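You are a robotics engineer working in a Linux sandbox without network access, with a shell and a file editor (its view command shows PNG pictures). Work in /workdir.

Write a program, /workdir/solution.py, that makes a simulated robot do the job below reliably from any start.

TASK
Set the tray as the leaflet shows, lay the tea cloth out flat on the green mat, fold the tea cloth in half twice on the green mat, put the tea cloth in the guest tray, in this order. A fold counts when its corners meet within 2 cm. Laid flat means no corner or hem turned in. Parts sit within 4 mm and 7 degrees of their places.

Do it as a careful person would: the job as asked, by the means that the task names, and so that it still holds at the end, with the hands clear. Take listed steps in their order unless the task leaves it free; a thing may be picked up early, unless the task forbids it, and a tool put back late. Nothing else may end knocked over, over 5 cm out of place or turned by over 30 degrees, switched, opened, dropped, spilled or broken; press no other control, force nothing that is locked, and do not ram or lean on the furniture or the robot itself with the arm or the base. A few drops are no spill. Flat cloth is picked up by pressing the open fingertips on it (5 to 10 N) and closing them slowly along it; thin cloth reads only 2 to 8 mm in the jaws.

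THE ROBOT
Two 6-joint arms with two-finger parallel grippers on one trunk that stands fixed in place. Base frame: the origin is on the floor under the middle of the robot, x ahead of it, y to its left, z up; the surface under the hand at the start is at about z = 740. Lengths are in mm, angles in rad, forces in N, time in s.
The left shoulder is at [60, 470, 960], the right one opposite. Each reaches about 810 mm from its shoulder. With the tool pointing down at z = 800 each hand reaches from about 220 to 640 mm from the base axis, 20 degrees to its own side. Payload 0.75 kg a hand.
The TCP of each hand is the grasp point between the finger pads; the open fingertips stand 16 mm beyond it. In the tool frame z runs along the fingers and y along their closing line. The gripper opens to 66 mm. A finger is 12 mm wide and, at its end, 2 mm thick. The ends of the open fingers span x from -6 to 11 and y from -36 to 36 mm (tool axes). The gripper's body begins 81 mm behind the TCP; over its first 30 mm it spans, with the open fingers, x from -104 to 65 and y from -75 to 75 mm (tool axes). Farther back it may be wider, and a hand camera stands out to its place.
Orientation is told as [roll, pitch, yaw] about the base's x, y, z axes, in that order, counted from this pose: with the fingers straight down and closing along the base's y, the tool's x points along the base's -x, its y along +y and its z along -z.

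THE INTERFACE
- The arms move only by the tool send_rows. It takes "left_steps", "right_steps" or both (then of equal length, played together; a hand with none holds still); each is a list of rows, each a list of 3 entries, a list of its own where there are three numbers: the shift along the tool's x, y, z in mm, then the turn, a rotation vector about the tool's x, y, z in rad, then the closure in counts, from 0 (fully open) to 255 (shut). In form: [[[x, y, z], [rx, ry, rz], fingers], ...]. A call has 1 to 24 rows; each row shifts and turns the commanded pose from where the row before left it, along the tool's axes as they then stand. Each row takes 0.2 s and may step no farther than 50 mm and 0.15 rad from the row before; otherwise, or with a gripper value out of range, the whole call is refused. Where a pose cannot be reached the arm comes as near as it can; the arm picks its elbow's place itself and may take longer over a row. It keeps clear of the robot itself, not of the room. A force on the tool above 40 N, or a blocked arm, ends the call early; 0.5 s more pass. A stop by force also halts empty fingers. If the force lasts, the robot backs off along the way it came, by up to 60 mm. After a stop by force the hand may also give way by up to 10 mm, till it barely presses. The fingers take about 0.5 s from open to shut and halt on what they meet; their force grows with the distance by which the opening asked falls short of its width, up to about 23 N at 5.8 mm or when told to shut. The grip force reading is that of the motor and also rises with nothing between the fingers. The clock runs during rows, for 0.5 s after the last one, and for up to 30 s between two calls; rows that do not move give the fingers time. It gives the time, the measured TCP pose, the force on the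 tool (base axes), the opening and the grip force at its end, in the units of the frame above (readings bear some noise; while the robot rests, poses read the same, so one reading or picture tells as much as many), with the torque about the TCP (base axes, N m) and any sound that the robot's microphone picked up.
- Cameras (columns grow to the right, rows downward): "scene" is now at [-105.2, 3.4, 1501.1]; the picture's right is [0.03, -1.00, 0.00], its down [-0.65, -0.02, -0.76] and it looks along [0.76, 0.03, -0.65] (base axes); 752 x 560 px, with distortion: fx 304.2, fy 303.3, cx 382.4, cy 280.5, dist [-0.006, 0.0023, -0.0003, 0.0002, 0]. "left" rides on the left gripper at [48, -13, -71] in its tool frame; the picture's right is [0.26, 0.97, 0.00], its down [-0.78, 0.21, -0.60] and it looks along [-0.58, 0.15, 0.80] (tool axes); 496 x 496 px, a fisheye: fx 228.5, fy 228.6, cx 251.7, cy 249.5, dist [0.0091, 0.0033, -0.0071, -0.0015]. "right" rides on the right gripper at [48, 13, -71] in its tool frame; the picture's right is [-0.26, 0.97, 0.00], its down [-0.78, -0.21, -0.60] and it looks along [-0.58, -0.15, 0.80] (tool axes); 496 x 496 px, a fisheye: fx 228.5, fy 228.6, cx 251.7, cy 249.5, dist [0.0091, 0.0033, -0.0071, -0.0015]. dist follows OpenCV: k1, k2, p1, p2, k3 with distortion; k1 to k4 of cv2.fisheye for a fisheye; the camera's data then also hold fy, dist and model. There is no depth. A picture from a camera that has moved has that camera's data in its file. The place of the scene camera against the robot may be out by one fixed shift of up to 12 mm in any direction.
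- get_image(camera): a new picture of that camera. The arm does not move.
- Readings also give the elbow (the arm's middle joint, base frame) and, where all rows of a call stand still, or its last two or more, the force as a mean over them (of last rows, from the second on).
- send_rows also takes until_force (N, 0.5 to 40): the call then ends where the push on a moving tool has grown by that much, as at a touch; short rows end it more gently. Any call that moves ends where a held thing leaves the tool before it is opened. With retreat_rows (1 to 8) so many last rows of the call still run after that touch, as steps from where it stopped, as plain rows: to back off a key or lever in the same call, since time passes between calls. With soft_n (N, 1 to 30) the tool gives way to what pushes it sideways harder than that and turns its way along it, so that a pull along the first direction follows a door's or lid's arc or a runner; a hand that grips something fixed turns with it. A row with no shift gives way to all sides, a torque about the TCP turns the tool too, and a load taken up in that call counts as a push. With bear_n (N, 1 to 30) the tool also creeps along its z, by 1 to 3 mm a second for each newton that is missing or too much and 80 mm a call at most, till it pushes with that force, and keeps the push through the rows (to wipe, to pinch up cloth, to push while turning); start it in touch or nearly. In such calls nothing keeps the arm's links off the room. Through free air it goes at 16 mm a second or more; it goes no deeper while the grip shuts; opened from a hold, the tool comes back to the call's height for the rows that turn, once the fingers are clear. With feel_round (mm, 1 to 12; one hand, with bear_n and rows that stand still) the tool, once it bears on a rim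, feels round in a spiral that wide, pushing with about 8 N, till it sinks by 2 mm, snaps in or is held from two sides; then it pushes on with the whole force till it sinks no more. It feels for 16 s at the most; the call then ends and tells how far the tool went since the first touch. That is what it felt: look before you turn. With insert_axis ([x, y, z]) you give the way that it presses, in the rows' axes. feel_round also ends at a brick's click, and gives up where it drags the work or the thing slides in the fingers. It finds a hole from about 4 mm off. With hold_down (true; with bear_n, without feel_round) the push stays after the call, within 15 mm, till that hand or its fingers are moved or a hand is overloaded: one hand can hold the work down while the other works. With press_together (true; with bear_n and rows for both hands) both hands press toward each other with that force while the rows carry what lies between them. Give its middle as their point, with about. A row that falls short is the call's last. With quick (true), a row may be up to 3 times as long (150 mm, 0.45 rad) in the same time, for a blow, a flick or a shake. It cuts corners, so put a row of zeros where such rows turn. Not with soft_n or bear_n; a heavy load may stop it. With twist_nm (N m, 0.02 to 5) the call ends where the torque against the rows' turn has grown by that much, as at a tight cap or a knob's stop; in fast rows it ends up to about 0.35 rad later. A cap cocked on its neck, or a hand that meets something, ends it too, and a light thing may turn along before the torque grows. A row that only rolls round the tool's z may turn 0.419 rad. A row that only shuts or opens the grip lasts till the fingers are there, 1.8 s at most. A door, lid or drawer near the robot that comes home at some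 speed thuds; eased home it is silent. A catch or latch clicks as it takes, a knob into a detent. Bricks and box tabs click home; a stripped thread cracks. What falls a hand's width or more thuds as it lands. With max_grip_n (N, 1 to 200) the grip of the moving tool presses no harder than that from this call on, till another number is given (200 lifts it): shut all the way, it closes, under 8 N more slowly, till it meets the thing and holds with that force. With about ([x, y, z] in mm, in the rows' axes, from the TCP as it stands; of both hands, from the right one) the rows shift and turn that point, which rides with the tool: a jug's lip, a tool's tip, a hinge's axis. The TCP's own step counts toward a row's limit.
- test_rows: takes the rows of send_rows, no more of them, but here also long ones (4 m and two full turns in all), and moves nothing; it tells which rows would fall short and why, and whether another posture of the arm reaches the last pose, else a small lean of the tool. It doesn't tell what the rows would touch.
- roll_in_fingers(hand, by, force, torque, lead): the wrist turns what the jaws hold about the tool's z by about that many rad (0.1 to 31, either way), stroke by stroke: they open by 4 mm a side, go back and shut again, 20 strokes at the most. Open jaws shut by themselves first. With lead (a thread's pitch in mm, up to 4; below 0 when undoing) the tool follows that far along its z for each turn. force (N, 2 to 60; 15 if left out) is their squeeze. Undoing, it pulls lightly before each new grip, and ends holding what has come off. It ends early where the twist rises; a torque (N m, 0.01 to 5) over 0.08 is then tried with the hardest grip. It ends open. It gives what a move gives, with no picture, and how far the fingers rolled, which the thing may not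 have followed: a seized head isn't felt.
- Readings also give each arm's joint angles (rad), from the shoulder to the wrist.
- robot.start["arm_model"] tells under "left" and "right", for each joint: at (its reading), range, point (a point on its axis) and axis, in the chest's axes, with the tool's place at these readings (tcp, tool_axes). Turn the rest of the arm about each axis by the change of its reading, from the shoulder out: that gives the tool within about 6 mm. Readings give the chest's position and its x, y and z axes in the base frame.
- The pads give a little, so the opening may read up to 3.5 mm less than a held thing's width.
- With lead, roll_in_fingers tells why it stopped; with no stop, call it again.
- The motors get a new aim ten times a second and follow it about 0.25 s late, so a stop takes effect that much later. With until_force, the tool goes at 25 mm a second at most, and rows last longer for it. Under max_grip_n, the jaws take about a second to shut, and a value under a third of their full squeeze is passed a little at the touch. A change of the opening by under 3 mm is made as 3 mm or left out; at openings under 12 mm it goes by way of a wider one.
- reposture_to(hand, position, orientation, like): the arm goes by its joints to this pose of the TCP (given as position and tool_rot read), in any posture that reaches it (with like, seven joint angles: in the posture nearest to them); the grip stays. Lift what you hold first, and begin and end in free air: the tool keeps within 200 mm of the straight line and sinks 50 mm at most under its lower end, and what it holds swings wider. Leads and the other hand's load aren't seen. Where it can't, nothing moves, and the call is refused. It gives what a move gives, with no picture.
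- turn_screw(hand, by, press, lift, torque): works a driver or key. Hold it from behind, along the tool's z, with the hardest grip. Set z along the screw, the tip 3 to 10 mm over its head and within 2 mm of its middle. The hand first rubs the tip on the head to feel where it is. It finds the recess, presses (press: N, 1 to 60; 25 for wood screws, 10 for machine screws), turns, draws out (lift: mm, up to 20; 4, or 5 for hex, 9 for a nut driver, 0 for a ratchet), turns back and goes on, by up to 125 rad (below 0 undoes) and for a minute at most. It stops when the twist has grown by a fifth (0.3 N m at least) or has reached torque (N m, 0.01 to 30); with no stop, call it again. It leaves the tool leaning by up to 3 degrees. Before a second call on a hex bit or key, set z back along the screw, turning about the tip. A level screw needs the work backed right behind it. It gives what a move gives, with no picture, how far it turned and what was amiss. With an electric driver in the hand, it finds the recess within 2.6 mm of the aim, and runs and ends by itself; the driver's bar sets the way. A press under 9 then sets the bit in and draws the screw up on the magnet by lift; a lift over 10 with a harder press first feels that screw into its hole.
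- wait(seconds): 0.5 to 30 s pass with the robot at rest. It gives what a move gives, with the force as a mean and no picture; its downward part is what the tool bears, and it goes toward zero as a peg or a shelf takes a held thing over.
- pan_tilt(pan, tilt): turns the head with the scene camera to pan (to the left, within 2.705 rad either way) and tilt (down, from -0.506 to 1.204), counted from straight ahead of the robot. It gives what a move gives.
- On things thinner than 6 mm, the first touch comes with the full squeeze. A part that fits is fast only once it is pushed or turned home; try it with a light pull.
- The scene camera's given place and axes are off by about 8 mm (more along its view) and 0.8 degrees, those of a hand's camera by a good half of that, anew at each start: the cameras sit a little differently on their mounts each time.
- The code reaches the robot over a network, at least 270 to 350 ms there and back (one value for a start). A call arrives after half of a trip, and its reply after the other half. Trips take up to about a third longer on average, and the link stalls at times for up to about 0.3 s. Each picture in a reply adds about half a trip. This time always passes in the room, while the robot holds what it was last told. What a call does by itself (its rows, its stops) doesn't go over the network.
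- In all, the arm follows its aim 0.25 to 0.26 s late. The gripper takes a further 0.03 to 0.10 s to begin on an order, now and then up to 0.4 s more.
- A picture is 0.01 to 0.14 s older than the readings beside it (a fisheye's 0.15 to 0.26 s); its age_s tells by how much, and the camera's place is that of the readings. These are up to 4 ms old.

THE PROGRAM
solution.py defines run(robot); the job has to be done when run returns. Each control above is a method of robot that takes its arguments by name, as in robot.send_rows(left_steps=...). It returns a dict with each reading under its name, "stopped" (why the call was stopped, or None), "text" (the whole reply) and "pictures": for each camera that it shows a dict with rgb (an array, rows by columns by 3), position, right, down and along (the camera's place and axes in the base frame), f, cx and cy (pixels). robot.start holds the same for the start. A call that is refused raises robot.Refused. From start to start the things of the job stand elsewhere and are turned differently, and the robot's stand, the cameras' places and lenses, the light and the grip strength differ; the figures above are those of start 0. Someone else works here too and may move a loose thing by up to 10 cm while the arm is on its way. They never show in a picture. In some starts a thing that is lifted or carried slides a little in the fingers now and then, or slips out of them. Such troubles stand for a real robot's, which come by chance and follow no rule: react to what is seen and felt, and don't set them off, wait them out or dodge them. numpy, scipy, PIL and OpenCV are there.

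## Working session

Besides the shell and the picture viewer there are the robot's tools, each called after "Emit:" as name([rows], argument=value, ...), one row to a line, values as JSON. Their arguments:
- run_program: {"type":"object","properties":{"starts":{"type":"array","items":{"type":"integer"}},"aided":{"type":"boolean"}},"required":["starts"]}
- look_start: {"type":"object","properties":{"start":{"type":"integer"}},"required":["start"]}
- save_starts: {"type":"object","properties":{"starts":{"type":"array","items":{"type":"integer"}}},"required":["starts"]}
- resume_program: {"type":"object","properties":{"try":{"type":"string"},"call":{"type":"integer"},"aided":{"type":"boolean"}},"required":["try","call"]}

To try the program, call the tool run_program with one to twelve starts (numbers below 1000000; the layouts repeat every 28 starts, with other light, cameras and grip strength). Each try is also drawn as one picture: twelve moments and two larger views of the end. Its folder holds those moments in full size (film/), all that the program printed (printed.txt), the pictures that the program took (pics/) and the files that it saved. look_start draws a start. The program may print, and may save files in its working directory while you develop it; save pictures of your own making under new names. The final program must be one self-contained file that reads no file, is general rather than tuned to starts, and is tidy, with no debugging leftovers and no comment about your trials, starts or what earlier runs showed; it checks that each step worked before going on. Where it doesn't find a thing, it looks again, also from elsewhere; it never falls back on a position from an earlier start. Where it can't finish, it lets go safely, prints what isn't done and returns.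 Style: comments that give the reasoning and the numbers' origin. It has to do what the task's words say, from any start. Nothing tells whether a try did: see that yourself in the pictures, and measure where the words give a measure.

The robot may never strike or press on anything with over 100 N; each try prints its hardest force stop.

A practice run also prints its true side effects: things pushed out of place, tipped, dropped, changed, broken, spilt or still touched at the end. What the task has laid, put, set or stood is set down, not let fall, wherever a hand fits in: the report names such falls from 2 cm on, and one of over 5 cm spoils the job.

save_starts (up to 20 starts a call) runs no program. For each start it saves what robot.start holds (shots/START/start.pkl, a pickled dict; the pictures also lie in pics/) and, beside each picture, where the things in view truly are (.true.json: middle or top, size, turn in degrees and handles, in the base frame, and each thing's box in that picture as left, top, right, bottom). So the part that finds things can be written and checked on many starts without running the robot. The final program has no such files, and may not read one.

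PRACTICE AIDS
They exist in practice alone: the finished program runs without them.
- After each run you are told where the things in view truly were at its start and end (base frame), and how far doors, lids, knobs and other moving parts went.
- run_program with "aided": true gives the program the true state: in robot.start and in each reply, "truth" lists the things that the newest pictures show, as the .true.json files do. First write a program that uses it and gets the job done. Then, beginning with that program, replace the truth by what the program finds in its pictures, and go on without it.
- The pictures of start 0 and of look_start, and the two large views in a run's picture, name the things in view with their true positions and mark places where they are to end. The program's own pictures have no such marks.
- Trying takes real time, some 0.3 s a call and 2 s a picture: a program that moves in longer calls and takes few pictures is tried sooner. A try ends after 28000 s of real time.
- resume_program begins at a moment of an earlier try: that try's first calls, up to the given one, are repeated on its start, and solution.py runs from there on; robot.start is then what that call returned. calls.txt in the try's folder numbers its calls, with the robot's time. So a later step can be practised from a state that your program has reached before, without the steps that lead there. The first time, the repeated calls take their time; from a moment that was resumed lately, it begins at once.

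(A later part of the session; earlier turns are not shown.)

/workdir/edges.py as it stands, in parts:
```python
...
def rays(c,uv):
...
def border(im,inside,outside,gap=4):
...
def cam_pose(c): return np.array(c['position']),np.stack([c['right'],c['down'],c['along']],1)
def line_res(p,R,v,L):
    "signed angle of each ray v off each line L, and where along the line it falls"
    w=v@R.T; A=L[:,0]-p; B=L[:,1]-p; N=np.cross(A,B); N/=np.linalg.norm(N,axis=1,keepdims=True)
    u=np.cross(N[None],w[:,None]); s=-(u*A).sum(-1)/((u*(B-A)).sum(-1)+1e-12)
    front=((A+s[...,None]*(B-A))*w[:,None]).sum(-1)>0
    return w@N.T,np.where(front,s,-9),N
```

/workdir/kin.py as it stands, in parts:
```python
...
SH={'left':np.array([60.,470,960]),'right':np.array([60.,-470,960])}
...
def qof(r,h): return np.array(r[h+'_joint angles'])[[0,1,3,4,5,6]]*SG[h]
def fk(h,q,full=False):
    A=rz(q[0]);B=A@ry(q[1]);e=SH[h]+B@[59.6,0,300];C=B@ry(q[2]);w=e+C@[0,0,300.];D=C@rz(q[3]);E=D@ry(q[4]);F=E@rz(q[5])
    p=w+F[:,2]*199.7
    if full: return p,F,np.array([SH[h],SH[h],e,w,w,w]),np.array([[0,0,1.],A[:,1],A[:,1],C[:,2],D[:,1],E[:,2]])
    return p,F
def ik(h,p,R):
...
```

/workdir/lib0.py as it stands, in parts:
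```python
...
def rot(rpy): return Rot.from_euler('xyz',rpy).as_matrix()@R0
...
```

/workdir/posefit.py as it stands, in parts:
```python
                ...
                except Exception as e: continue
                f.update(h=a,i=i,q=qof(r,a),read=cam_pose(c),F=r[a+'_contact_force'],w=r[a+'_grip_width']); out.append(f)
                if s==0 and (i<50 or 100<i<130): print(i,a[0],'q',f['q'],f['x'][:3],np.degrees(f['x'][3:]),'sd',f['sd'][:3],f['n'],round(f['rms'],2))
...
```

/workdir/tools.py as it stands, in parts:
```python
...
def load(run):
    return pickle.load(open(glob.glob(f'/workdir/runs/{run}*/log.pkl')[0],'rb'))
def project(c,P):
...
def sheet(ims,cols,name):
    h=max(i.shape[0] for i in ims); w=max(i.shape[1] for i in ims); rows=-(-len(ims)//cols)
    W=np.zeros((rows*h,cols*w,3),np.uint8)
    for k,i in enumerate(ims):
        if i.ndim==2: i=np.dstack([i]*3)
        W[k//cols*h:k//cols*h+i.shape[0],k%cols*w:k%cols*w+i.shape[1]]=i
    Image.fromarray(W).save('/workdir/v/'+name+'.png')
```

```bash
cd /workdir; python3 - <<'E'
from tools import *; from edges import *; from kin import *
from lib0 import rot
np.set_printoptions(precision=4,suppress=True,linewidth=200)
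for h in ('left','right'):
    Ms=[];ts=[]
    for s in range(28):
        d=pickle.load(open(f'shots/{s}/start.pkl','rb'))
        p,R=cam_pose(d['pictures'][h]); Rt=rot(d[h+'_tool_rot']); Ms.append(Rt.T@R); ts.append(Rt.T@(p-d[h+'_position']))
    print(h,np.mean(Ms,0),np.std(Ms,0).max(),np.mean(ts,0),np.std(ts,0))
    print([ (round(pickle.load(open(f'shots/{s}/start.pkl','rb'))['pictures'][h]['f'])) for s in range(28)])
L=load('005_start0'); print(L[5][2].keys())
E
```

```text
left [[ 0.256  -0.7759 -0.5766]
 [ 0.9667  0.2055  0.1527]
 [ 0.     -0.5965  0.8026]] 0.0010968547318433589 [ 47.9574 -12.6672 -70.5931] [0.2074 0.2483 0.1398]
[228, 228, 228, 228, 228, 228, 228, 228, 228, 228, 228, 228, 228, 228, 228, 228, 228, 228, 228, 228, 228, 228, 228, 228, 228, 228, 228, 228]
right [[-0.2561 -0.7757 -0.5768]
 [ 0.9667 -0.2055 -0.1529]
 [ 0.     -0.5967  0.8025]] 0.0011538385391047115 [ 47.9931  12.865  -71.1206] [0.961  0.9198 0.3807]
[228, 228, 228, 228, 228, 228, 228, 228, 228, 228, 228, 228, 228, 228, 228, 228, 228, 228, 228, 228, 228, 228, 228, 228, 228, 228, 228, 228]
dict_keys(['stopped', 'text', 'taken', 'truth', 'pictures'])
```

```bash
cd /workdir; cat >> kin.py <<'E'
def _mount(s):
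    al=np.array([-.5767,.1528*s,.8025]); ri=np.array([.256*s,.9667,0]); al/=np.linalg.norm(al); ri-=al*(ri@al); ri/=np.linalg.norm(ri)
    return np.array([48,-12.7*s,-70.7]),np.stack([ri,np.cross(al,ri),al],1)
MOUNT={'left':_mount(1),'right':_mount(-1)}
def tool_of_cam(h,p,R):
    t,M=MOUNT[h]; Rt=Rot.from_matrix(R@M.T).as_matrix(); return p-Rt@t,Rt
E
sed -i "s/q=qof(r,a),read=cam_pose(c),F=r\[a+'_contact_force'\],w=r\[a+'_grip_width'\]/q=ik(a,*tool_of_cam(a,*cam_pose(c))),read=cam_pose(c)/" posefit.py; time python3 posefit.py
```

```text
5 l q [-0.5  0.1  2.2  0.   0.5  0. ] [-52.5 -26.1   6. ] [ 1.2  1.5 -0.8] sd [31.5 15.3 12.6] [12  5  3  0  0  0  3  0] 0.33
7 l q [-0.9  0.7  0.8 -0.   1.3 -0.8] [ 0.5 -2.   4.6] [0.1 0.6 1.4] sd [0.5 0.2 0.2] [92  0 28 96 61 15 80 13] 0.26
9 l q [-0.9  0.7  1.  -0.   1.3 -0.8] [-1.2 -3.1  3.4] [0.3 0.  1.4] sd [0.3 0.3 0.1] [46  5 37 61 13  0 66 11] 0.19
11 l q [-0.4  0.5  1.2  0.1  1.4  0.3] [ -5.2 -24.2 -13.7] [-0.2  3.  22.6] sd [17.5  5.  15.6] [ 1  7 10  0  0  0  0  0] 0.57
13 l q [-0.4  0.5  1.2  0.1  1.4  0.3] [-3.4 -6.3 -0.4] [-2.7  6.3 22.9] sd [15.8 12.7 14.3] [0 7 9 0 0 0 0 0] 0.58
15 l q [-0.4  0.6  1.1  0.1  1.4  0.4] [ 0.  -2.4 -0.2] [-0.2  0.3  1.3] sd [15.   3.9 13.6] [ 2  0 24  0  0  0  0  0] 0.16
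17 l q [-0.4  0.6  1.1  0.1  1.5  0.4] [ 0.  -2.3 -0.2] [-0.2  0.3  1.2] sd [15.   4.1 13.5] [ 2  0 27  0  0  0  0  0] 0.15
19 l q [-0.4  0.5  1.1  0.1  1.4  0.3] [ -2.4 -18.2  -1. ] [ 1.1  4.7 20.4] sd [15.5  4.2 13.9] [1 5 9 0 0 0 0 0] 0.56
21 l q [-0.6  0.5  1.3 -0.1  1.  -0.4] [-1.9 -4.3  3.9] [0.2 0.4 1.4] sd [0.7 0.5 0.4] [65 19 36  0 11 23 49  0] 0.22
23 l q [-0.6  0.3  1.9 -0.2  1.2 -0.5] [-0.6 -1.2  2.3] [-0.1 -0.   1.3] sd [ 7.4  2.7 10.9] [  0  13  53 104   0   0   0   0] 0.1
25 l q [-0.9  0.7  1.2 -0.   1.3 -0.8] [-1.1 -2.8  3.1] [ 0.3 -0.2  1.5] sd [0.4 0.9 0.2] [ 50  16  50 145   0   0  35   0] 0.2
27 l q [-0.5  0.3  1.4 -0.   1.4 -0.5] [-2.1 -4.5  3. ] [ 0.4 -0.   1.5] sd [1.7 0.3 0.7] [46 13 42 59  0 11 31  0] 0.22
29 l q [-0.5  0.3  1.4 -0.   1.4 -0.5] [-2.  -4.5  3.2] [0.4 0.  1.5] sd [1.6 0.4 0.6] [48 13 40 47  0 11 33  0] 0.22
31 l q [-0.5  0.2  1.5 -0.   1.4 -0.5] [-1.3 -4.3  3.2] [0.4 0.1 1.4] sd [1.4 0.4 0.7] [50 11 38 70  0 13 35  0] 0.19
33 l q [-0.5  0.3  1.5 -0.   1.3 -0.5] [-1.8 -4.3  3. ] [0.4 0.  1.5] sd [1.4 0.3 0.7] [47 12 41 59  0 11 31  0] 0.2
35 l q [-0.5  0.3  1.5 -0.   1.3 -0.5] [-1.9 -4.5  3.3] [0.4 0.1 1.5] sd [2.4 0.3 0.9] [37 10 40 36  0  7 21  0] 0.21
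37 l q [-0.9  0.4  1.3  0.   1.3 -0. ] [-5.1 -1.   3.3] [ 0.4 -0.   1.5] sd [0.3 0.4 0.3] [ 40  12  52 101   6  27  24   0] 0.19
39 l q [-0.8  0.3  1.7 -0.1  1.3 -0.3] [-3.  -2.5  2.9] [ 0.6 -0.3  1.3] sd [2.9 1.6 5.7] [ 2 14 51 45  0  0  0  0] 0.16
41 l q [-0.5  0.2  1.9 -0.   0.7 -0.6] [-1.9 -5.6  6. ] [0.2 0.6 1.5] sd [1.9 0.4 1.9] [25 12 32  0  0  5 12  0] 0.19
43 l q [-1.1  0.2  1.7 -0.   0.9 -0.5] [-3.3 -0.9  2.7] [0.2 0.3 1.4] sd [0.3 0.6 0.3] [ 59   0  46 139  11  22  39  29] 0.2
45 l q [-1.1  0.2  1.7 -0.   0.9 -0.5] [-3.8 -0.8  2.5] [0.2 0.3 1.4] sd [0.3 0.5 0.3] [ 61   0  47 139  11  24  41  30] 0.21
47 l q [-1.1  0.2  1.6 -0.   0.9 -0.6] [-3.5 -0.6  3. ] [0.2 0.2 1.4] sd [0.3 0.5 0.2] [ 70   0  45 138  10  28  45  32] 0.21
49 l q [-1.1  0.2  1.6 -0.   0.9 -0.6] [-3.5 -0.3  2.7] [0.2 0.2 1.4] sd [0.3 0.5 0.2] [ 70   0  45 139  10  28  47  31] 0.23
101 r q [0.9 0.3 1.8 0.2 1.  0.8] [11.9 -7.2 -1.2] [-1.1  2.1  4.9] sd [0.2 0.2 0.2] [103   0  28 138  26  34  68  63] 0.19
103 r q [ 1.   0.9  0.7 -0.1  1.1  0.7] [13.9 -7.9 -5.3] [-3.5  0.4  4.3] sd [0.6 0.9 0.4] [39 15 49  0  0 15 23  0] 0.19
105 r q [ 1.2  0.7  1.1 -0.1  1.3  1. ] [13.7 -8.4 -3.5] [-2.9  1.8  4.6] sd [0.2 0.2 0.2] [ 51  12  22 168  50   6  40  37] 0.22
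107 r q [1.2 0.5 1.2 0.1 1.1 1.1] [12.2 -7.4 -7. ] [-2.8 -0.3  4.8] sd [0.3 0.5 0.2] [ 42  10  44 132   4  27  33  15] 0.21
109 r q [1.1 0.5 1.3 0.1 1.  1. ] [12.5 -7.6 -6.6] [-2.7 -0.1  4.8] sd [0.3 0.4 0.2] [ 46  10  48 137   5  27  37  16] 0.19
111 r q [1.2 0.5 1.2 0.1 1.  1.1] [12.4 -7.4 -7. ] [-2.9 -0.4  4.7] sd [0.3 0.5 0.2] [ 42  10  42 132   0  27  34  13] 0.19
113 r q [1.2 0.5 1.2 0.1 1.  1.1] [12.7 -7.4 -7.2] [-2.9 -0.4  4.7] sd [0.3 0.5 0.2] [ 42  10  41 131   0  26  31  12] 0.16
115 r q [1.2 0.6 1.1 0.1 1.1 1.1] [12.6 -7.5 -7.2] [-2.9 -0.5  4.7] sd [0.3 0.6 0.2] [ 41  11  43 134   0  26  34   9] 0.19
118 r q [0.5 0.2 2.  0.  0.6 0.5] [15.3 -7.9 -1.1] [-2.3  2.4  4.8] sd [0.7 0.2 0.2] [116   0  17   0  51  42  81   0] 0.19
120 r q [0.8 0.9 0.7 0.1 1.8 0.4] [13.  -6.5 -0.4] [-0.4  3.2  5. ] sd [0.4 0.1 0.1] [123   9  21 132  86   9  45   8] 0.3
122 r q [1.  0.4 1.5 0.2 1.1 0.6] [12.8 -5.9 -2.7] [-1.2  1.3  5.2] sd [0.5 0.4 0.7] [ 49   9  18 108  10  30  42  41] 0.25
124 r q [0.7 0.4 1.6 0.  1.1 0. ] [14.4 -5.  -0.2] [-1.1  3.2  4.7] sd [0.7 0.2 0.3] [130   5   6  86  54  29  65   0] 0.38
126 r q [0.7 0.4 1.6 0.  1.1 0. ] [14.1 -4.8 -0.3] [-1.1  3.1  4.7] sd [0.7 0.2 0.3] [130   5   6  86  45  31  72   0] 0.36
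128 r q [0.7 0.4 1.6 0.  1.1 0. ] [14.2 -5.1 -0.4] [-1.1  3.1  4.7] sd [0.7 0.2 0.3] [135   5   7  88  46  28  72   0] 0.35
real	0m15.649s
user	0m15.325s
sys	0m0.708s
```

```bash
cd /workdir; cat > errmodel.py <<'E'
from tools import *; from edges import *; from kin import *
np.set_printoptions(precision=1,suppress=True,linewidth=220)
def campose(h,q,mt):
    p,R=fk(h,q); t,M=MOUNT[h]; return p+R@(t+mt[:3]),R@Rot.from_rotvec(mt[3:]).as_matrix()@M
def grav(h,q):
    p,R,P,A=fk(h,q,True); e,w=P[2],P[3]
    ms=[((P[0]+e)/2,1.0,1),((e+w)/2,1.0,3),(w+R[:,2]*90,0.9,5)]
    return np.array([sum(m*9.81e-3*np.cross(c-P[j],[0,0,-1.])@A[j] for c,m,l in ms if j<=l) for j in range(6)])
def jerr(f):
    "joint-space error that explains the measured pose"
    pass
if __name__=='__main__':
  for s in (0,1,7,14,20,22):
    D=pickle.load(open(f'v/poses{s}.pkl','rb'))
    for h in ('left','right'):
        allf=[f for f in D if f['h']==h]
        for k,f in enumerate(allf): 
            f['dir']=np.tanh((f['q']-allf[k-1]['q'])/.01) if k else np.zeros(6)
        F=[f for f in allf if f['sd'][:3].max()<1.2 and f['rms']<.4]
        for f in F: f['g']=grav(h,f['q'])
        def model(x,f,mode):
            q=f['q']+x[:6]
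            if mode>=1: q=q+x[12:18]*f['g']
            if mode>=2: q=q+x[18:24]*np.tanh(f['g']/.05)
            if mode>=3: q=q+x[24:30]*f['dir']
            p,R=campose(h,q,x[6:12])
            if mode>=4:
                Rb=Rot.from_rotvec(x[33:36]).as_matrix(); p=SH[h]+Rb@(p-SH[h])+x[30:33];R=Rb@R
            return p,R
        pri=np.r_[[.05]*6,[4]*3,[.008]*3,[.02]*6,[.01]*6,[.01]*6,[3]*3,[.005]*3]
        for mode in (0,1,2,3,4):
            def res(x,raw=False):
                o=[]
                for f in F:
                    p,R=model(x,f,mode); o.append(np.r_[p-f['pose'][0],Rot.from_matrix(R@f['pose'][1].T).as_rotvec()*300])
                return np.array(o) if raw else np.r_[np.ravel(o)/.6,x/pri]
            o=least_squares(res,np.zeros(36),x_scale=pri,loss='soft_l1'); r=res(o.x,True); x=o.x
            print(s,h[0],len(F),mode,'rms',r.std(0),end=' ')
            if mode in(1,4): print('off',np.degrees(x[:6]),'mt',x[6:9],np.degrees(x[9:12]),'cmp',x[12:18]*1000,end='')
            if mode==4: print('\n      gs',x[18:24]*1e3,'dir',x[24:30]*1e3,'base',x[30:33],x[33:]*1e3,end='')
            print()
E
time python3 errmodel.py | grep -v " [023] rms"
```

```text
0 l 21 1 rms [0.6 1.1 0.5 0.5 0.6 0.3] off [ 0.1 -0.2  0.   0.2 -0.1 -1.3] mt [ 0.7 -5.3 -3.7] [-0.2 -0.1  0. ] cmp [-0.  -0.3  2.8 -2.2 -6.8  0. ]
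0 l 21 4 rms [0.5 0.8 0.3 0.5 0.5 0.2] off [ 0.1 -1.5  1.1  0.   0.  -1.4] mt [ 2.1 -5.6 -0.4] [-0.1 -0.  -0. ] cmp [ 0.   0.8  0.  -0.5 -2.3 -0. ]
      gs [-0.  -0.9  0.7  1.3  1.   0. ] dir [-0.  -0.4 -0.1  0.8  0.1  0.1] base [ 3.8 -1.1  0.7] [ 4.7 -0.7  0. ]
0 r 42 1 rms [2.1 1.8 1.4 1.1 2.  0.5] off [-0.7  2.7 -3.1  0.6  3.6 -5.5] mt [-8.4 -3.2 -2. ] [-0.5 -0.1 -0.1] cmp [  0.   -1.9   4.8 -13.  -19.5   0. ]
0 r 42 4 rms [2.2 0.8 1.1 1.  2.  0.5] off [-0.2  1.8 -0.9  0.7  3.  -5.1] mt [-4.2 -1.2 -1.9] [-0.4 -0.1 -0.1] cmp [ -0.   -0.7   0.2 -12.8 -11.3   0. ]
      gs [-0.   1.1 -0.6  0.2 -0.6 -0. ] dir [-0.1  0.   0.3 -0.2  0.2 -0.1] base [10.1 -0.6  0.7] [ 2.3 -5.7 -0. ]
1 l 30 1 rms [0.6 2.1 1.  1.1 0.7 0.4] off [-2.1 -1.2  0.5  3.7 -1.9 -2.1] mt [3.7 1.  0.5] [-0.5 -0.4 -0.1] cmp [-0.   1.4 -1.1 14.1  9.4  0. ]
1 l 30 4 rms [0.4 0.6 0.5 0.5 0.3 0.3] off [-1.5 -0.3 -0.7  3.7 -1.4 -1.5] mt [-0.4  3.  -1.6] [-0.4 -0.1 -0.1] cmp [-0.   0.7 -1.4  5.5  4.3 -0. ]
      gs [-0.  -0.2 -0.5  0.   0.8  0. ] dir [-0.2  0.4  0.4 -0.3 -0.3 -0.2] base [-10.5  -1.4  -3.3] [ 2.4  0.1 -0.2]
1 r 44 1 rms [2.5 1.8 1.7 1.5 2.1 0.6] off [-0.8  1.3 -0.5  1.6  1.7 -1.1] mt [-2.2 -0.8 -3.3] [ 0.2 -0.3 -0. ] cmp [-0.  -1.4 -1.9 -2.  -5.1  0. ]
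1 r 44 4 rms [2.2 1.3 1.2 1.3 2.2 0.6] off [-0.4  0.3 -0.4  1.3  1.8 -0.7] mt [0.1 0.9 1.4] [ 0.4 -0.6 -0. ] cmp [-0.   0.1 -1.5 27.3 13.5 -0. ]
      gs [-0.   0.2 -0.3 -4.   0.   0. ] dir [-0.1 -0.7  0.3  0.4  0.4  0. ] base [ 4.4 -1.4  4.3] [ 3.8 11.  -0.1]
7 l 26 1 rms [0.4 1.5 0.5 0.7 0.6 0.3] off [ 1.1  0.2 -0.9 -2.3  2.5  4.9] mt [-2.1 -1.9 -1.1] [-0.   0.   0.1] cmp [-0.  -0.2  0.5  0.9  4.8  0. ]
7 l 26 4 rms [0.4 0.7 0.5 0.5 0.4 0.2] off [ 0.6 -0.5  0.1 -2.2  2.4  4.6] mt [ 0.1 -3.  -0.7] [-0.1 -0.1  0.1] cmp [-0.   0.6 -1.4  2.5  6.4 -0. ]
      gs [-0.  -0.4  0.1  0.8 -0.1 -0. ] dir [ 0.1 -0.2 -0.3  0.3 -0.6  0.3] base [ 6.3  0.8 -0.8] [-4.9  1.   0.1]
7 r 43 1 rms [1.  1.3 1.2 0.8 1.  0.5] off [-0.3  2.  -1.5  0.1  2.6 -1.6] mt [-1.3 -3.9  2.5] [-0.  -0.4 -0. ] cmp [-0.  -1.1  1.3  9.8 -2.9  0. ]
7 r 43 4 rms [0.9 0.7 1.  0.7 1.  0.4] off [ 0.   1.5 -0.8  0.2  2.5 -1.3] mt [ 0.5 -1.9  4.3] [-0.  -0.2 -0. ] cmp [  0.   -0.5  -0.    7.9 -10.2  -0. ]
      gs [ 0.   0.9 -0.5  0.7  1.6 -0. ] dir [0.1 0.3 0.  0.2 0.  0.2] base [ 5.8 -2.2  0.5] [ 1.8 -6.   0. ]
14 l 35 1 rms [0.7 0.6 0.8 0.5 0.6 0.3] off [ 0.  -0.2  0.6 -0.1  0.4  0.7] mt [ 3.8 -1.1 -4.7] [ 0.4 -0.1  0. ] cmp [-0.   0.5 -3.7 -1.2  5.7  0. ]
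14 l 35 4 rms [0.7 0.7 0.7 0.4 0.5 0.3] off [ 0.1  0.1  0.3 -0.2  0.1  0.7] mt [ 3.9 -1.1 -3.8] [ 0.5 -0.   0. ] cmp [-0.   0.2 -2.1 -1.7  0.1 -0. ]
      gs [0.  0.1 0.2 0.  2.  0. ] dir [-0.2  0.1 -0.  -0.2 -0.4  0.2] base [-0.4  0.1  2.5] [ 0.8 -2.1  0. ]
14 r 42 1 rms [1.6 0.9 1.4 0.8 1.6 0.5] off [ 0.3  1.1 -0.5 -0.7  0.3 -1.3] mt [-8.1  1.8 -1.2] [-0.  -0.2 -0.1] cmp [-0.  -1.  -0.2 10.  -6.   0. ]
14 r 42 4 rms [1.3 0.7 1.3 0.7 1.8 0.5] off [ 0.4  1.2 -0.1 -0.8  0.4 -1.1] mt [-7.9  3.7  0.9] [ 0.1 -0.2 -0.1] cmp [-0.  -0.7 -2.7  9.2  3.7  0. ]
      gs [-0.   0.8 -0.1 -0.8 -0.8 -0. ] dir [-0.  -0.8 -2.1 -0.2 -1.9 -0.2] base [ 1.2 -3.1  1.7] [ 3.1 -0.1  0.1]
20 l 24 1 rms [1.  1.1 0.9 0.7 0.7 0.3] off [-0.   0.1  0.4  0.2  1.2  1.7] mt [ 1.3 -0.8 -9.5] [0.3 0.4 0. ] cmp [-0.   0.2 -3.7 -0.7 -0.2  0. ]
20 l 24 4 rms [0.9 1.  0.8 0.7 0.7 0.3] off [-0.  -0.3  0.5  0.1  1.2  1.7] mt [ 2.9  0.5 -9.2] [0.4 0.3 0. ] cmp [ 0.   0.5 -3.2 -5.4 -1.6 -0. ]
      gs [ 0.  -0.2  0.4  0.9  1.5 -0. ] dir [-0.3  0.2  0.2  0.1 -0.5  0.5] base [ 1.9 -2.2  0.7] [ 2.  -1.9 -0. ]
20 r 44 1 rms [1.4 1.5 1.5 1.  1.5 0.5] off [ 1.4 -0.   0.  -2.3 -2.3  0.3] mt [ 2.2  0.4 -1.2] [-0.1  0.4  0. ] cmp [ 0.   0.   0.2 43.5 -3.2  0. ]
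20 r 44 4 rms [1.2 0.6 1.1 0.7 1.4 0.5] off [ 1.   0.9 -0.2 -2.5 -2.5 -0. ] mt [-0.7  0.8  1.9] [-0.   0.3 -0. ] cmp [-0.  -0.7 -0.6 15.8 11.   0. ]
      gs [-0.   0.6 -0.2  0.5 -1.6 -0. ] dir [-0.3 -0.8 -1.8  0.  -1.6  0. ] base [-6.6 -1.8  4.9] [3.4 2.4 0.2]
22 l 23 1 rms [0.8 1.1 1.1 1.  0.2 0.3] off [-0.6  0.  -0.1  1.7 -0.3 -0.7] mt [ 2.6 -1.2 -6.5] [ 0.1  0.7 -0. ] cmp [-0.  -0.3  1.5 -1.5 -2.6  0. ]
22 l 23 4 rms [0.6 0.9 0.9 0.9 0.3 0.2] off [-0.5 -1.5  0.7  1.7  0.1 -0.6] mt [ 3.2 -0.6 -4. ] [ 0.2  0.7 -0. ] cmp [ 0.   0.9 -0.7 -5.8  0.6 -0. ]
      gs [-0.  -0.9  0.5  1.2  1.2  0. ] dir [-0.1 -0.3 -0.   0.2  0.3  0.1] base [ 1.4 -2.9 -1.7] [ 5.8  1.4 -0.1]
22 r 42 1 rms [1.7 0.8 1.  0.6 1.5 0.5] off [ 0.2  1.  -0.1 -0.5 -0.1 -1.3] mt [ 5.8 -1.4 -5.6] [-0.1  0.1 -0. ] cmp [ 0.  -0.4 -3.8 -1.1 -9.4  0. ]
22 r 42 4 rms [1.6 0.7 0.4 0.5 1.5 0.3] off [ 0.2  1.4 -1.4 -0.8  0.1 -1.2] mt [ 4.7 -1.1 -6.3] [ 0.1 -0.1 -0. ] cmp [  0.   -0.8  -0.3  -2.2 -13.5   0. ]
      gs [ 0.   0.9 -0.9 -0.8 -0.4  0. ] dir [-0.2 -0.1 -0.1 -0.1 -0.2  0.1] base [-2.3 -1.4 -0.5] [3.2 7.6 0. ]
real	1m27.687s
user	1m36.640s
sys	0m0.064s
```

```bash
cd /workdir; python3 -c "
from tools import *
L=load('005_start0')
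P=[(i,r['pictures'][a]['rgb']) for i,(n,a,r) in enumerate(L) if n=='pic' and a!='scene']
g=lambda im:(255*(im/255.)**.55).astype(np.uint8)
def z(im): 
    o=cv2.resize(g(im[150:400,60:430]),None,fx=2.5,fy=2.5,interpolation=cv2.INTER_CUBIC); return o
sheet([z(P[k][1]) for k in (2,43,44,46)],2,'a')
print([P[k][0] for k in (2,43,44,46)])
"
```

```text
[9, 92, 94, 98]
```

View /workdir/v/a.png

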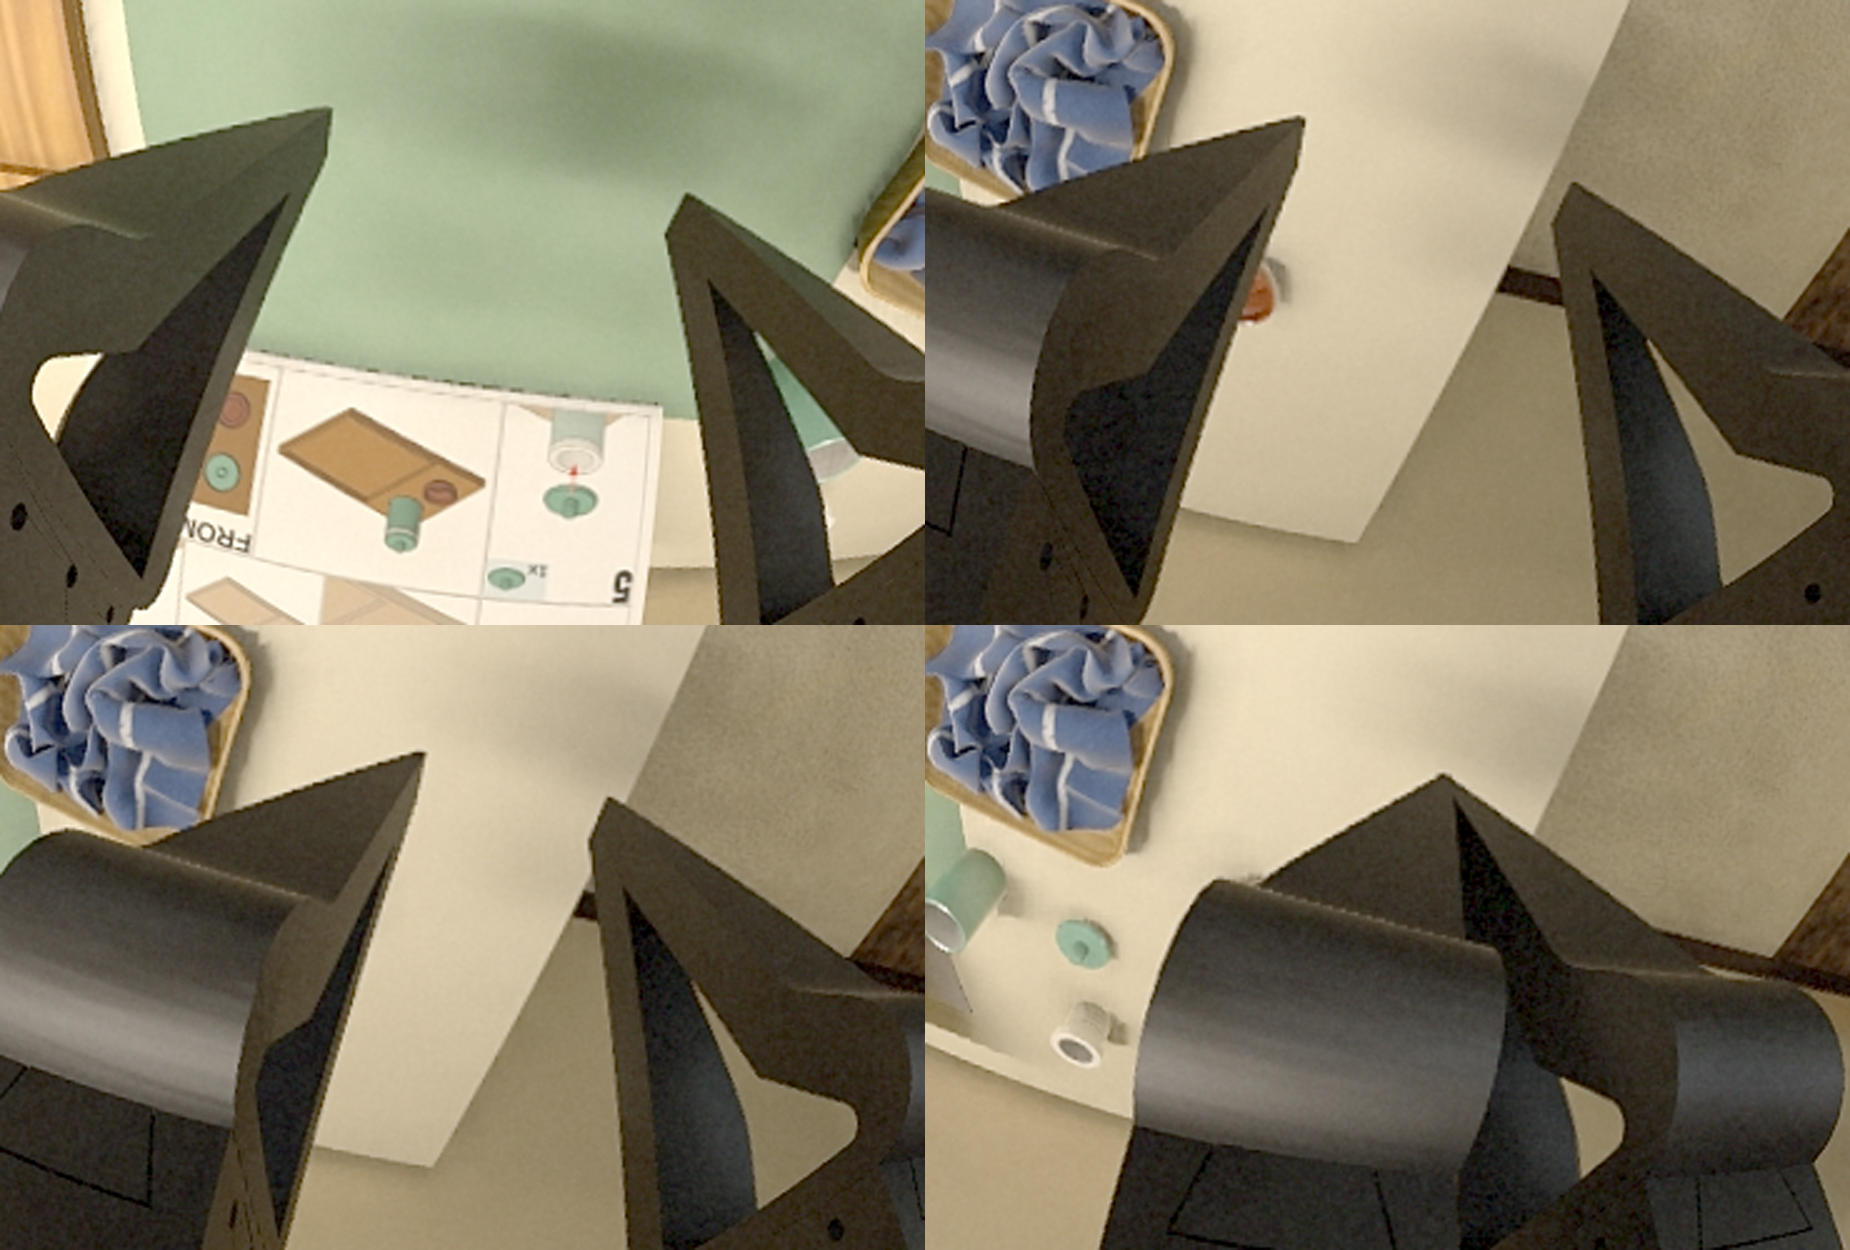

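```bash
cd /workdir; cat > fingerfit.py <<'E'
from tools import *; from edges import *; from kin import *
np.set_printoptions(precision=2,suppress=True,linewidth=220)
def is_dark(im): return im.max(-1)<42
def is_light(im): return im.max(-1)>60
def lines(g,w,s):
    # s = side; g: near corner(3), far corner(3), back point(3), inner point(3)
    P=g.reshape(4,3).copy(); P[:,1]=s*(P[:,1]+w/2)
    return np.array([[P[0],P[2]],[P[0],P[1]],[P[1],P[3]]])
data=[]
def add(key,h,c,w):
    im=cv2.GaussianBlur(c['rgb'].astype(np.float32),(0,0),.7); uv,n=border(im,is_dark,is_light,3)
    k=(uv[:,1]>150)&(uv[:,1]<320); data.append(dict(key=key,h=h,v=rays(c,uv[k]),w=w,uv=uv[k],c=c))
for s in (0,1,7,14,20,22):
    L=pickle.load(open(f'runs/005_start{s}/log.pkl','rb'))
    for i,(n,a,r) in enumerate(L):
        if n=='pic' and a!='scene' and (i in(7,9,25,101,105,107) or 90<=i<=96 or 187<=i<=193): add((s,a),a,r['pictures'][a],L[i-1][2][a+'_grip_width'])
for s in range(28):
    d=pickle.load(open(f'shots/{s}/start.pkl','rb'))
    for h in('left','right'): add((s,h),h,d['pictures'][h],d[h+'_grip_width'])
keys=sorted({d['key'] for d in data}); 
g=np.array([3,1,16, -3,0,16, 12,14,-10, -8,0,-14.]); mt={k:np.zeros(6) for k in keys}
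def pose(h,m): t,M=MOUNT[h]; return t+m[:3],Rot.from_rotvec(m[3:]).as_matrix()@M
def assoc(d,tol):
    p,R=pose(d['h'],mt[d['key']]); Ls=np.concatenate([lines(g,d['w'],1),lines(g,d['w'],-1)]); r,s,N=line_res(p,R,d['v'],Ls)
    lo=np.array([.08,.2,.06]*2);hi=np.array([.8,.8,1]*2)
    cost=np.where((s>lo)&(s<hi),abs(r),9); ok=cost.min(1)<tol; d['k']=cost.argmin(1)[ok]; d['vv']=d['v'][ok]
def resid(d,g,m):
    p,R=pose(d['h'],m); Ls=np.concatenate([lines(g,d['w'],1),lines(g,d['w'],-1)])[d['k']]; N=np.cross(Ls[:,0]-p,Ls[:,1]-p); N/=np.linalg.norm(N,axis=1,keepdims=True)
    return ((d['vv']@R.T)*N).sum(1)
free=[0,2,3,6,7,9,1,5]
for it,tol in enumerate((.12,.1,.08,.05,.03,.02,.012,.012,.008,.008,.008,.008)):
    for k in keys:
        ds=[d for d in data if d['key']==k]
        for d in ds: assoc(d,tol)
        mt[k]=least_squares(lambda m:np.concatenate([resid(d,g,m)/(tol/2) for d in ds]+[m[:3]/3,m[3:]/.005]),mt[k],loss='soft_l1',x_scale=[1,1,1,.01,.01,.01]).x
    mean=np.mean([mt[k][:3] for k in keys],0); sh=np.array([mean[0],0,mean[2]])
    for k in keys: mt[k][:3]-=sh
    g=(g.reshape(4,3)-sh).ravel()
    def G(x): gg=g.copy(); gg[free]=x; return gg
    g=G(least_squares(lambda x:np.concatenate([resid(d,G(x),mt[d['key']])/(tol/2) for d in data]+[(x-g[free])/3]),g[free],loss='soft_l1').x)
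    print(it,g,np.std(np.concatenate([resid(d,g,mt[d['key']]) for d in data]))*228,np.mean([len(d['k']) for d in data]))
print(np.std([mt[k] for k in keys],0)*[1,1,1,57,57,57])
for k in keys:
    if k[0] in (0,1,7,14,20,22): print(k,mt[k][:3],np.degrees(mt[k][3:]))
ims=[]
for d in data[:5]+data[-1:]:
    p,R=pose(d['h'],mt[d['key']]); c=dict(d['c'],position=p,right=R[:,0],down=R[:,1],along=R[:,2]); im=cv2.resize(d['c']['rgb'][150:320,120:400],None,fx=2.3,fy=2.3,interpolation=cv2.INTER_CUBIC)
    for s in(1,-1):
        for a,b in lines(g,d['w'],s):
            for u,v in (project(c,np.linspace(a,b,12))-[120,150]+.5)*2.3: cv2.circle(im,(int(u),int(v)),1,(255,0,255),-1)
    ims.append(im)
sheet(ims,3,'a')
E
time python3 fingerfit.py
```

```text
0 [  6.15  -0.43  18.14  -3.35   0.    11.5   15.06   8.72  -8.49  -5.32   0.   -12.49] 5.946327990678716 95.46428571428571
1 [  6.39  -0.29  16.44  -2.65   0.    13.73  16.12   9.79  -7.91  -5.83   0.   -11.91] 5.3915459854716055 85.16964285714286
2 [  8.8   -0.61  16.    -2.03   0.    14.65  14.01  10.44  -7.56  -6.1    0.   -11.56] 3.192568809377707 82.36607142857143
3 [  9.57  -0.65  14.72  -1.45   0.    15.81  13.42  11.8   -7.64  -6.16   0.   -11.64] 1.8659432197574193 83.35714285714286
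4 [  9.54  -0.56  15.    -1.34   0.    16.02  13.27  11.93  -7.64  -6.12   0.   -11.64] 1.1325862852884048 84.52678571428571
5 [  9.46  -0.49  15.27  -1.32   0.    16.2   13.3   11.77  -7.58  -6.09   0.   -11.58] 0.7362386949009814 83.46428571428571
6 [  9.26  -0.36  15.73  -1.33   0.    16.4   13.38  11.35  -7.47  -6.13   0.   -11.47] 0.5831484318418609 81.84821428571429
7 [  9.21  -0.31  15.86  -1.32   0.    16.44  13.44  11.16  -7.45  -6.13   0.   -11.45] 0.5794485886922958 81.08035714285714
8 [  9.01  -0.19  16.28  -1.39   0.    16.61  13.49  10.78  -7.31  -6.2    0.   -11.31] 0.45148026655605905 78.78571428571429
9 [  8.94  -0.13  16.44  -1.38   0.    16.67  13.55  10.58  -7.28  -6.21   0.   -11.28] 0.43763604766009745 77.88392857142857
10 [  8.92  -0.1   16.5   -1.37   0.    16.69  13.58  10.49  -7.27  -6.21   0.   -11.27] 0.4335608748445966 77.5
11 [  8.92  -0.1   16.52  -1.37   0.    16.7   13.59  10.46  -7.27  -6.21   0.   -11.27] 0.43227848002483443 77.375
[3.54 2.97 4.3  1.08 0.17 0.33]
(0, 'left') [ 2.45 -0.43 -3.1 ] [ 2.21 -0.08  1.33]
(0, 'right') [-5.56 -2.9   3.68] [-1.53  0.05  0.1 ]
(1, 'left') [-0.01  4.63 -2.5 ] [0.86 0.05 0.09]
(1, 'right') [-1.18 -0.13  1.  ] [ 0.01 -0.11 -0.03]
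(7, 'left') [ 0.51  0.72 -1.65] [ 2.03 -0.05  0.79]
(7, 'right') [-0.62 -2.19  8.05] [-0.41  0.11  0.47]
(14, 'left') [ 3.65  2.45 -4.57] [2.14 0.16 0.88]
(14, 'right') [-7.84  2.1   3.63] [-0.64 -0.57  0.17]
(20, 'left') [ 2.87  2.79 -8.61] [2.27 0.42 0.67]
(20, 'right') [-1.87 -0.79  2.23] [-0.53  0.31  0.47]
(22, 'left') [ 3.41  2.08 -4.81] [1.6  0.68 0.34]
(22, 'right') [ 3.26 -2.96 -0.38] [-0.78  0.3  -0.11]
real	0m8.347s
user	0m11.422s
sys	0m0.216s
```

View /workdir/v/a.png

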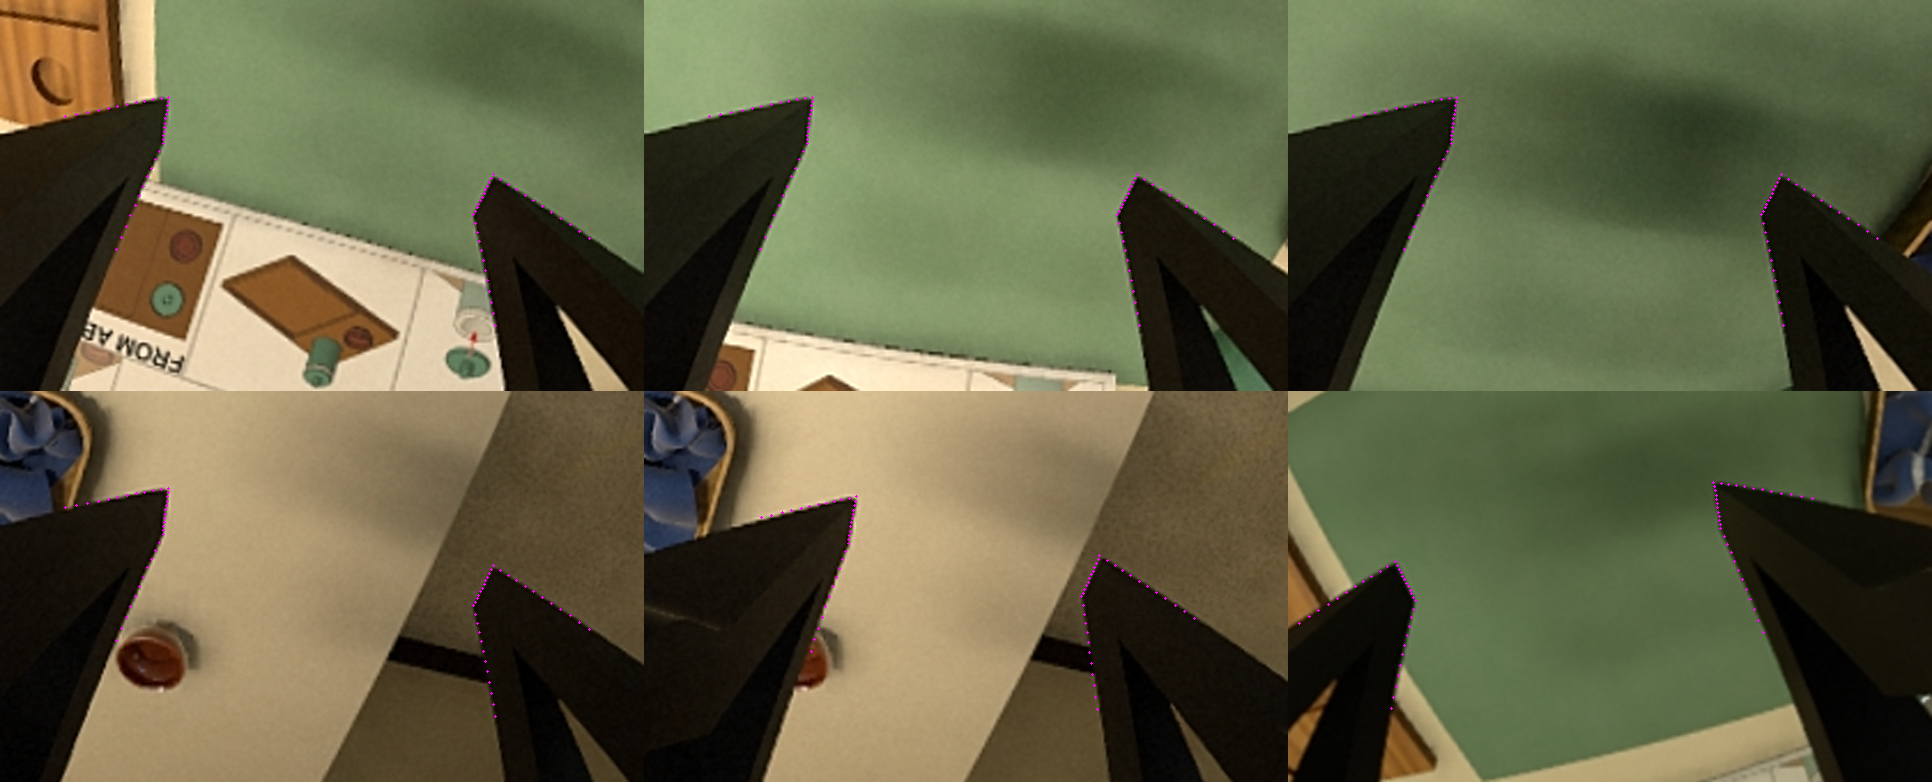

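```bash
cd /workdir; python3 - <<'E'
s=open('fingerfit.py').read()
s=s.replace("""def lines(g,w,s):
    # s = side; g: near corner(3), far corner(3), back point(3), inner point(3)
    P=g.reshape(4,3).copy(); P[:,1]=s*(P[:,1]+w/2)""","""def lines(g,w,s,h):
    P=g.reshape(2,4,3)[int(s==(1 if h=='left' else -1))].copy(); P[:,1]=s*(P[:,1]+w/2)""")
s=s.replace("lines(g,d['w'],1)","lines(g,d['w'],1,d['h'])").replace("lines(g,d['w'],-1)","lines(g,d['w'],-1,d['h'])").replace("lines(g,d['w'],s)","lines(g,d['w'],s,d['h'])")
s=s.replace("g=np.array([3,1,16, -3,0,16, 12,14,-10, -8,0,-14.])","g=np.array([8.9,0,16.5,-1.4,0,16.6,13.6,10.5,-7.3,-6.2,0,-11.3]*2)")
s=s.replace("free=[0,2,3,6,7,9,1,5]","free=[0,2,3,6,7,9,1,5,4,10]; free+=[f+12 for f in free]")
s=s.replace("(.12,.1,.08,.05,.03,.02,.012,.012,.008,.008,.008,.008)","(.1,.08,.05,.03,.02,.012)+(.008,)*14")
s=s.replace("g=(g.reshape(4,3)-sh).ravel()","""g=(g.reshape(8,3)-sh).ravel()
    sg=lambda k:1 if k[1]=='left' else -1
    am=np.mean([mt[k]*[0,sg(k),0,sg(k),0,sg(k)]+mt[k]*[0,0,0,0,1,0] for k in keys],0)
    for k in keys: mt[k]=mt[k]-am*[0,sg(k),0,sg(k),1,sg(k)]""")
s=s.replace("m[3:]/.005","m[3:]/.002").replace("    print(it,g","    if it>17: print(it,g")
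open('fingerfit.py','w').write(s)
E
python3 fingerfit.py
```

```text
18 [  8.42   0.48  17.98  -1.23   0.01  16.31  13.38  12.06  -7.6  -12.38   3.22 -11.6    8.45   0.11  16.77  -1.44  -0.07  16.35  12.49  14.37  -7.6  -11.76   2.85 -11.6 ] 0.2654464258477935 92.46428571428571
19 [  8.43   0.48  17.97  -1.24   0.02  16.33  13.38  12.06  -7.6  -12.37   3.21 -11.6    8.45   0.11  16.77  -1.44  -0.07  16.35  12.49  14.37  -7.6  -11.76   2.85 -11.6 ] 0.26545993679424446 92.4375
[3.76 2.79 4.36 0.08 0.03 0.18]
(0, 'left') [ 2.12 -5.28 -2.55] [-0.08 -0.04  0.43]
(0, 'right') [-5.76 -0.83  3.87] [-0.35  0.09  0.23]
(1, 'left') [ 0.27  2.59 -2.78] [-0.14 -0.05 -0.08]
(1, 'right') [-1.02 -0.27  0.59] [ 0.05 -0.03 -0.51]
(7, 'left') [ 0.35 -3.72 -1.43] [-0.11 -0.04  0.  ]
(7, 'right') [-0.12 -2.1   7.93] [-0.21 -0.05  0.07]
(14, 'left') [ 3.85 -2.05 -4.3 ] [ 0.05 -0.03  0.02]
(14, 'right') [-8.5   3.28  3.03] [ 0.06 -0.01 -0.07]
(20, 'left') [ 3.29 -1.91 -8.13] [ 0.11  0.03 -0.12]
(20, 'right') [-1.35 -0.27  2.13] [-0.11  0.07  0.13]
(22, 'left') [ 4.18 -1.18 -4.33] [ 0.05  0.12 -0.12]
(22, 'right') [ 3.78 -1.38 -0.31] [ 0.04  0.03 -0.03]
```

```bash
cd /workdir
cat > fric.py <<'E'
from tools import *; from kin import *; from errmodel import grav
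np.set_printoptions(precision=0,suppress=True,linewidth=220)
H,W=260,320
img=np.full((H*4,W*6,3),255,np.uint8)
cols=[(255,0,0),(0,160,0),(0,0,255),(200,150,0),(200,0,200),(0,170,170)]
for si,s in enumerate((0,1,7,14,20,22)):
    L=pickle.load(open(f'runs/005_start{s}/log.pkl','rb'))
    for hi,h in enumerate(('left','right')):
        prev=None
        for i,(n,a,r) in enumerate(L):
            if n=='rows' and h in a:
                q=ik(h,a[h][0],a[h][1]); m=qof(r,h)
                if prev is not None and np.abs(q-prev[0]).max()>1e-4:
                    small=np.linalg.norm(a[h][0]-prev[2])<26
                    for j in range(6):
                        dx=np.arcsinh((m[j]-prev[1][j])/.005)/6
                        cv2.circle(img,(int(W*j+W/2+dx*W/2),int(H*(hi*2+small)+H/2-(m[j]-q[j])/.05*H/2)),2,cols[si],-1)
                prev=(q,m,np.array(a[h][0]))
for r in range(4):
    for j in range(6):
        cv2.line(img,(W*j,H*r+H//2),(W*j+W,H*r+H//2),(150,150,150)); cv2.line(img,(W*j+W//2,H*r),(W*j+W//2,H*r+H),(150,150,150)); cv2.rectangle(img,(W*j,H*r),(W*j+W,H*r+H),(0,0,0))
sheet([img],1,'a')
E
python3 fric.py
```

```text
(no output)
```

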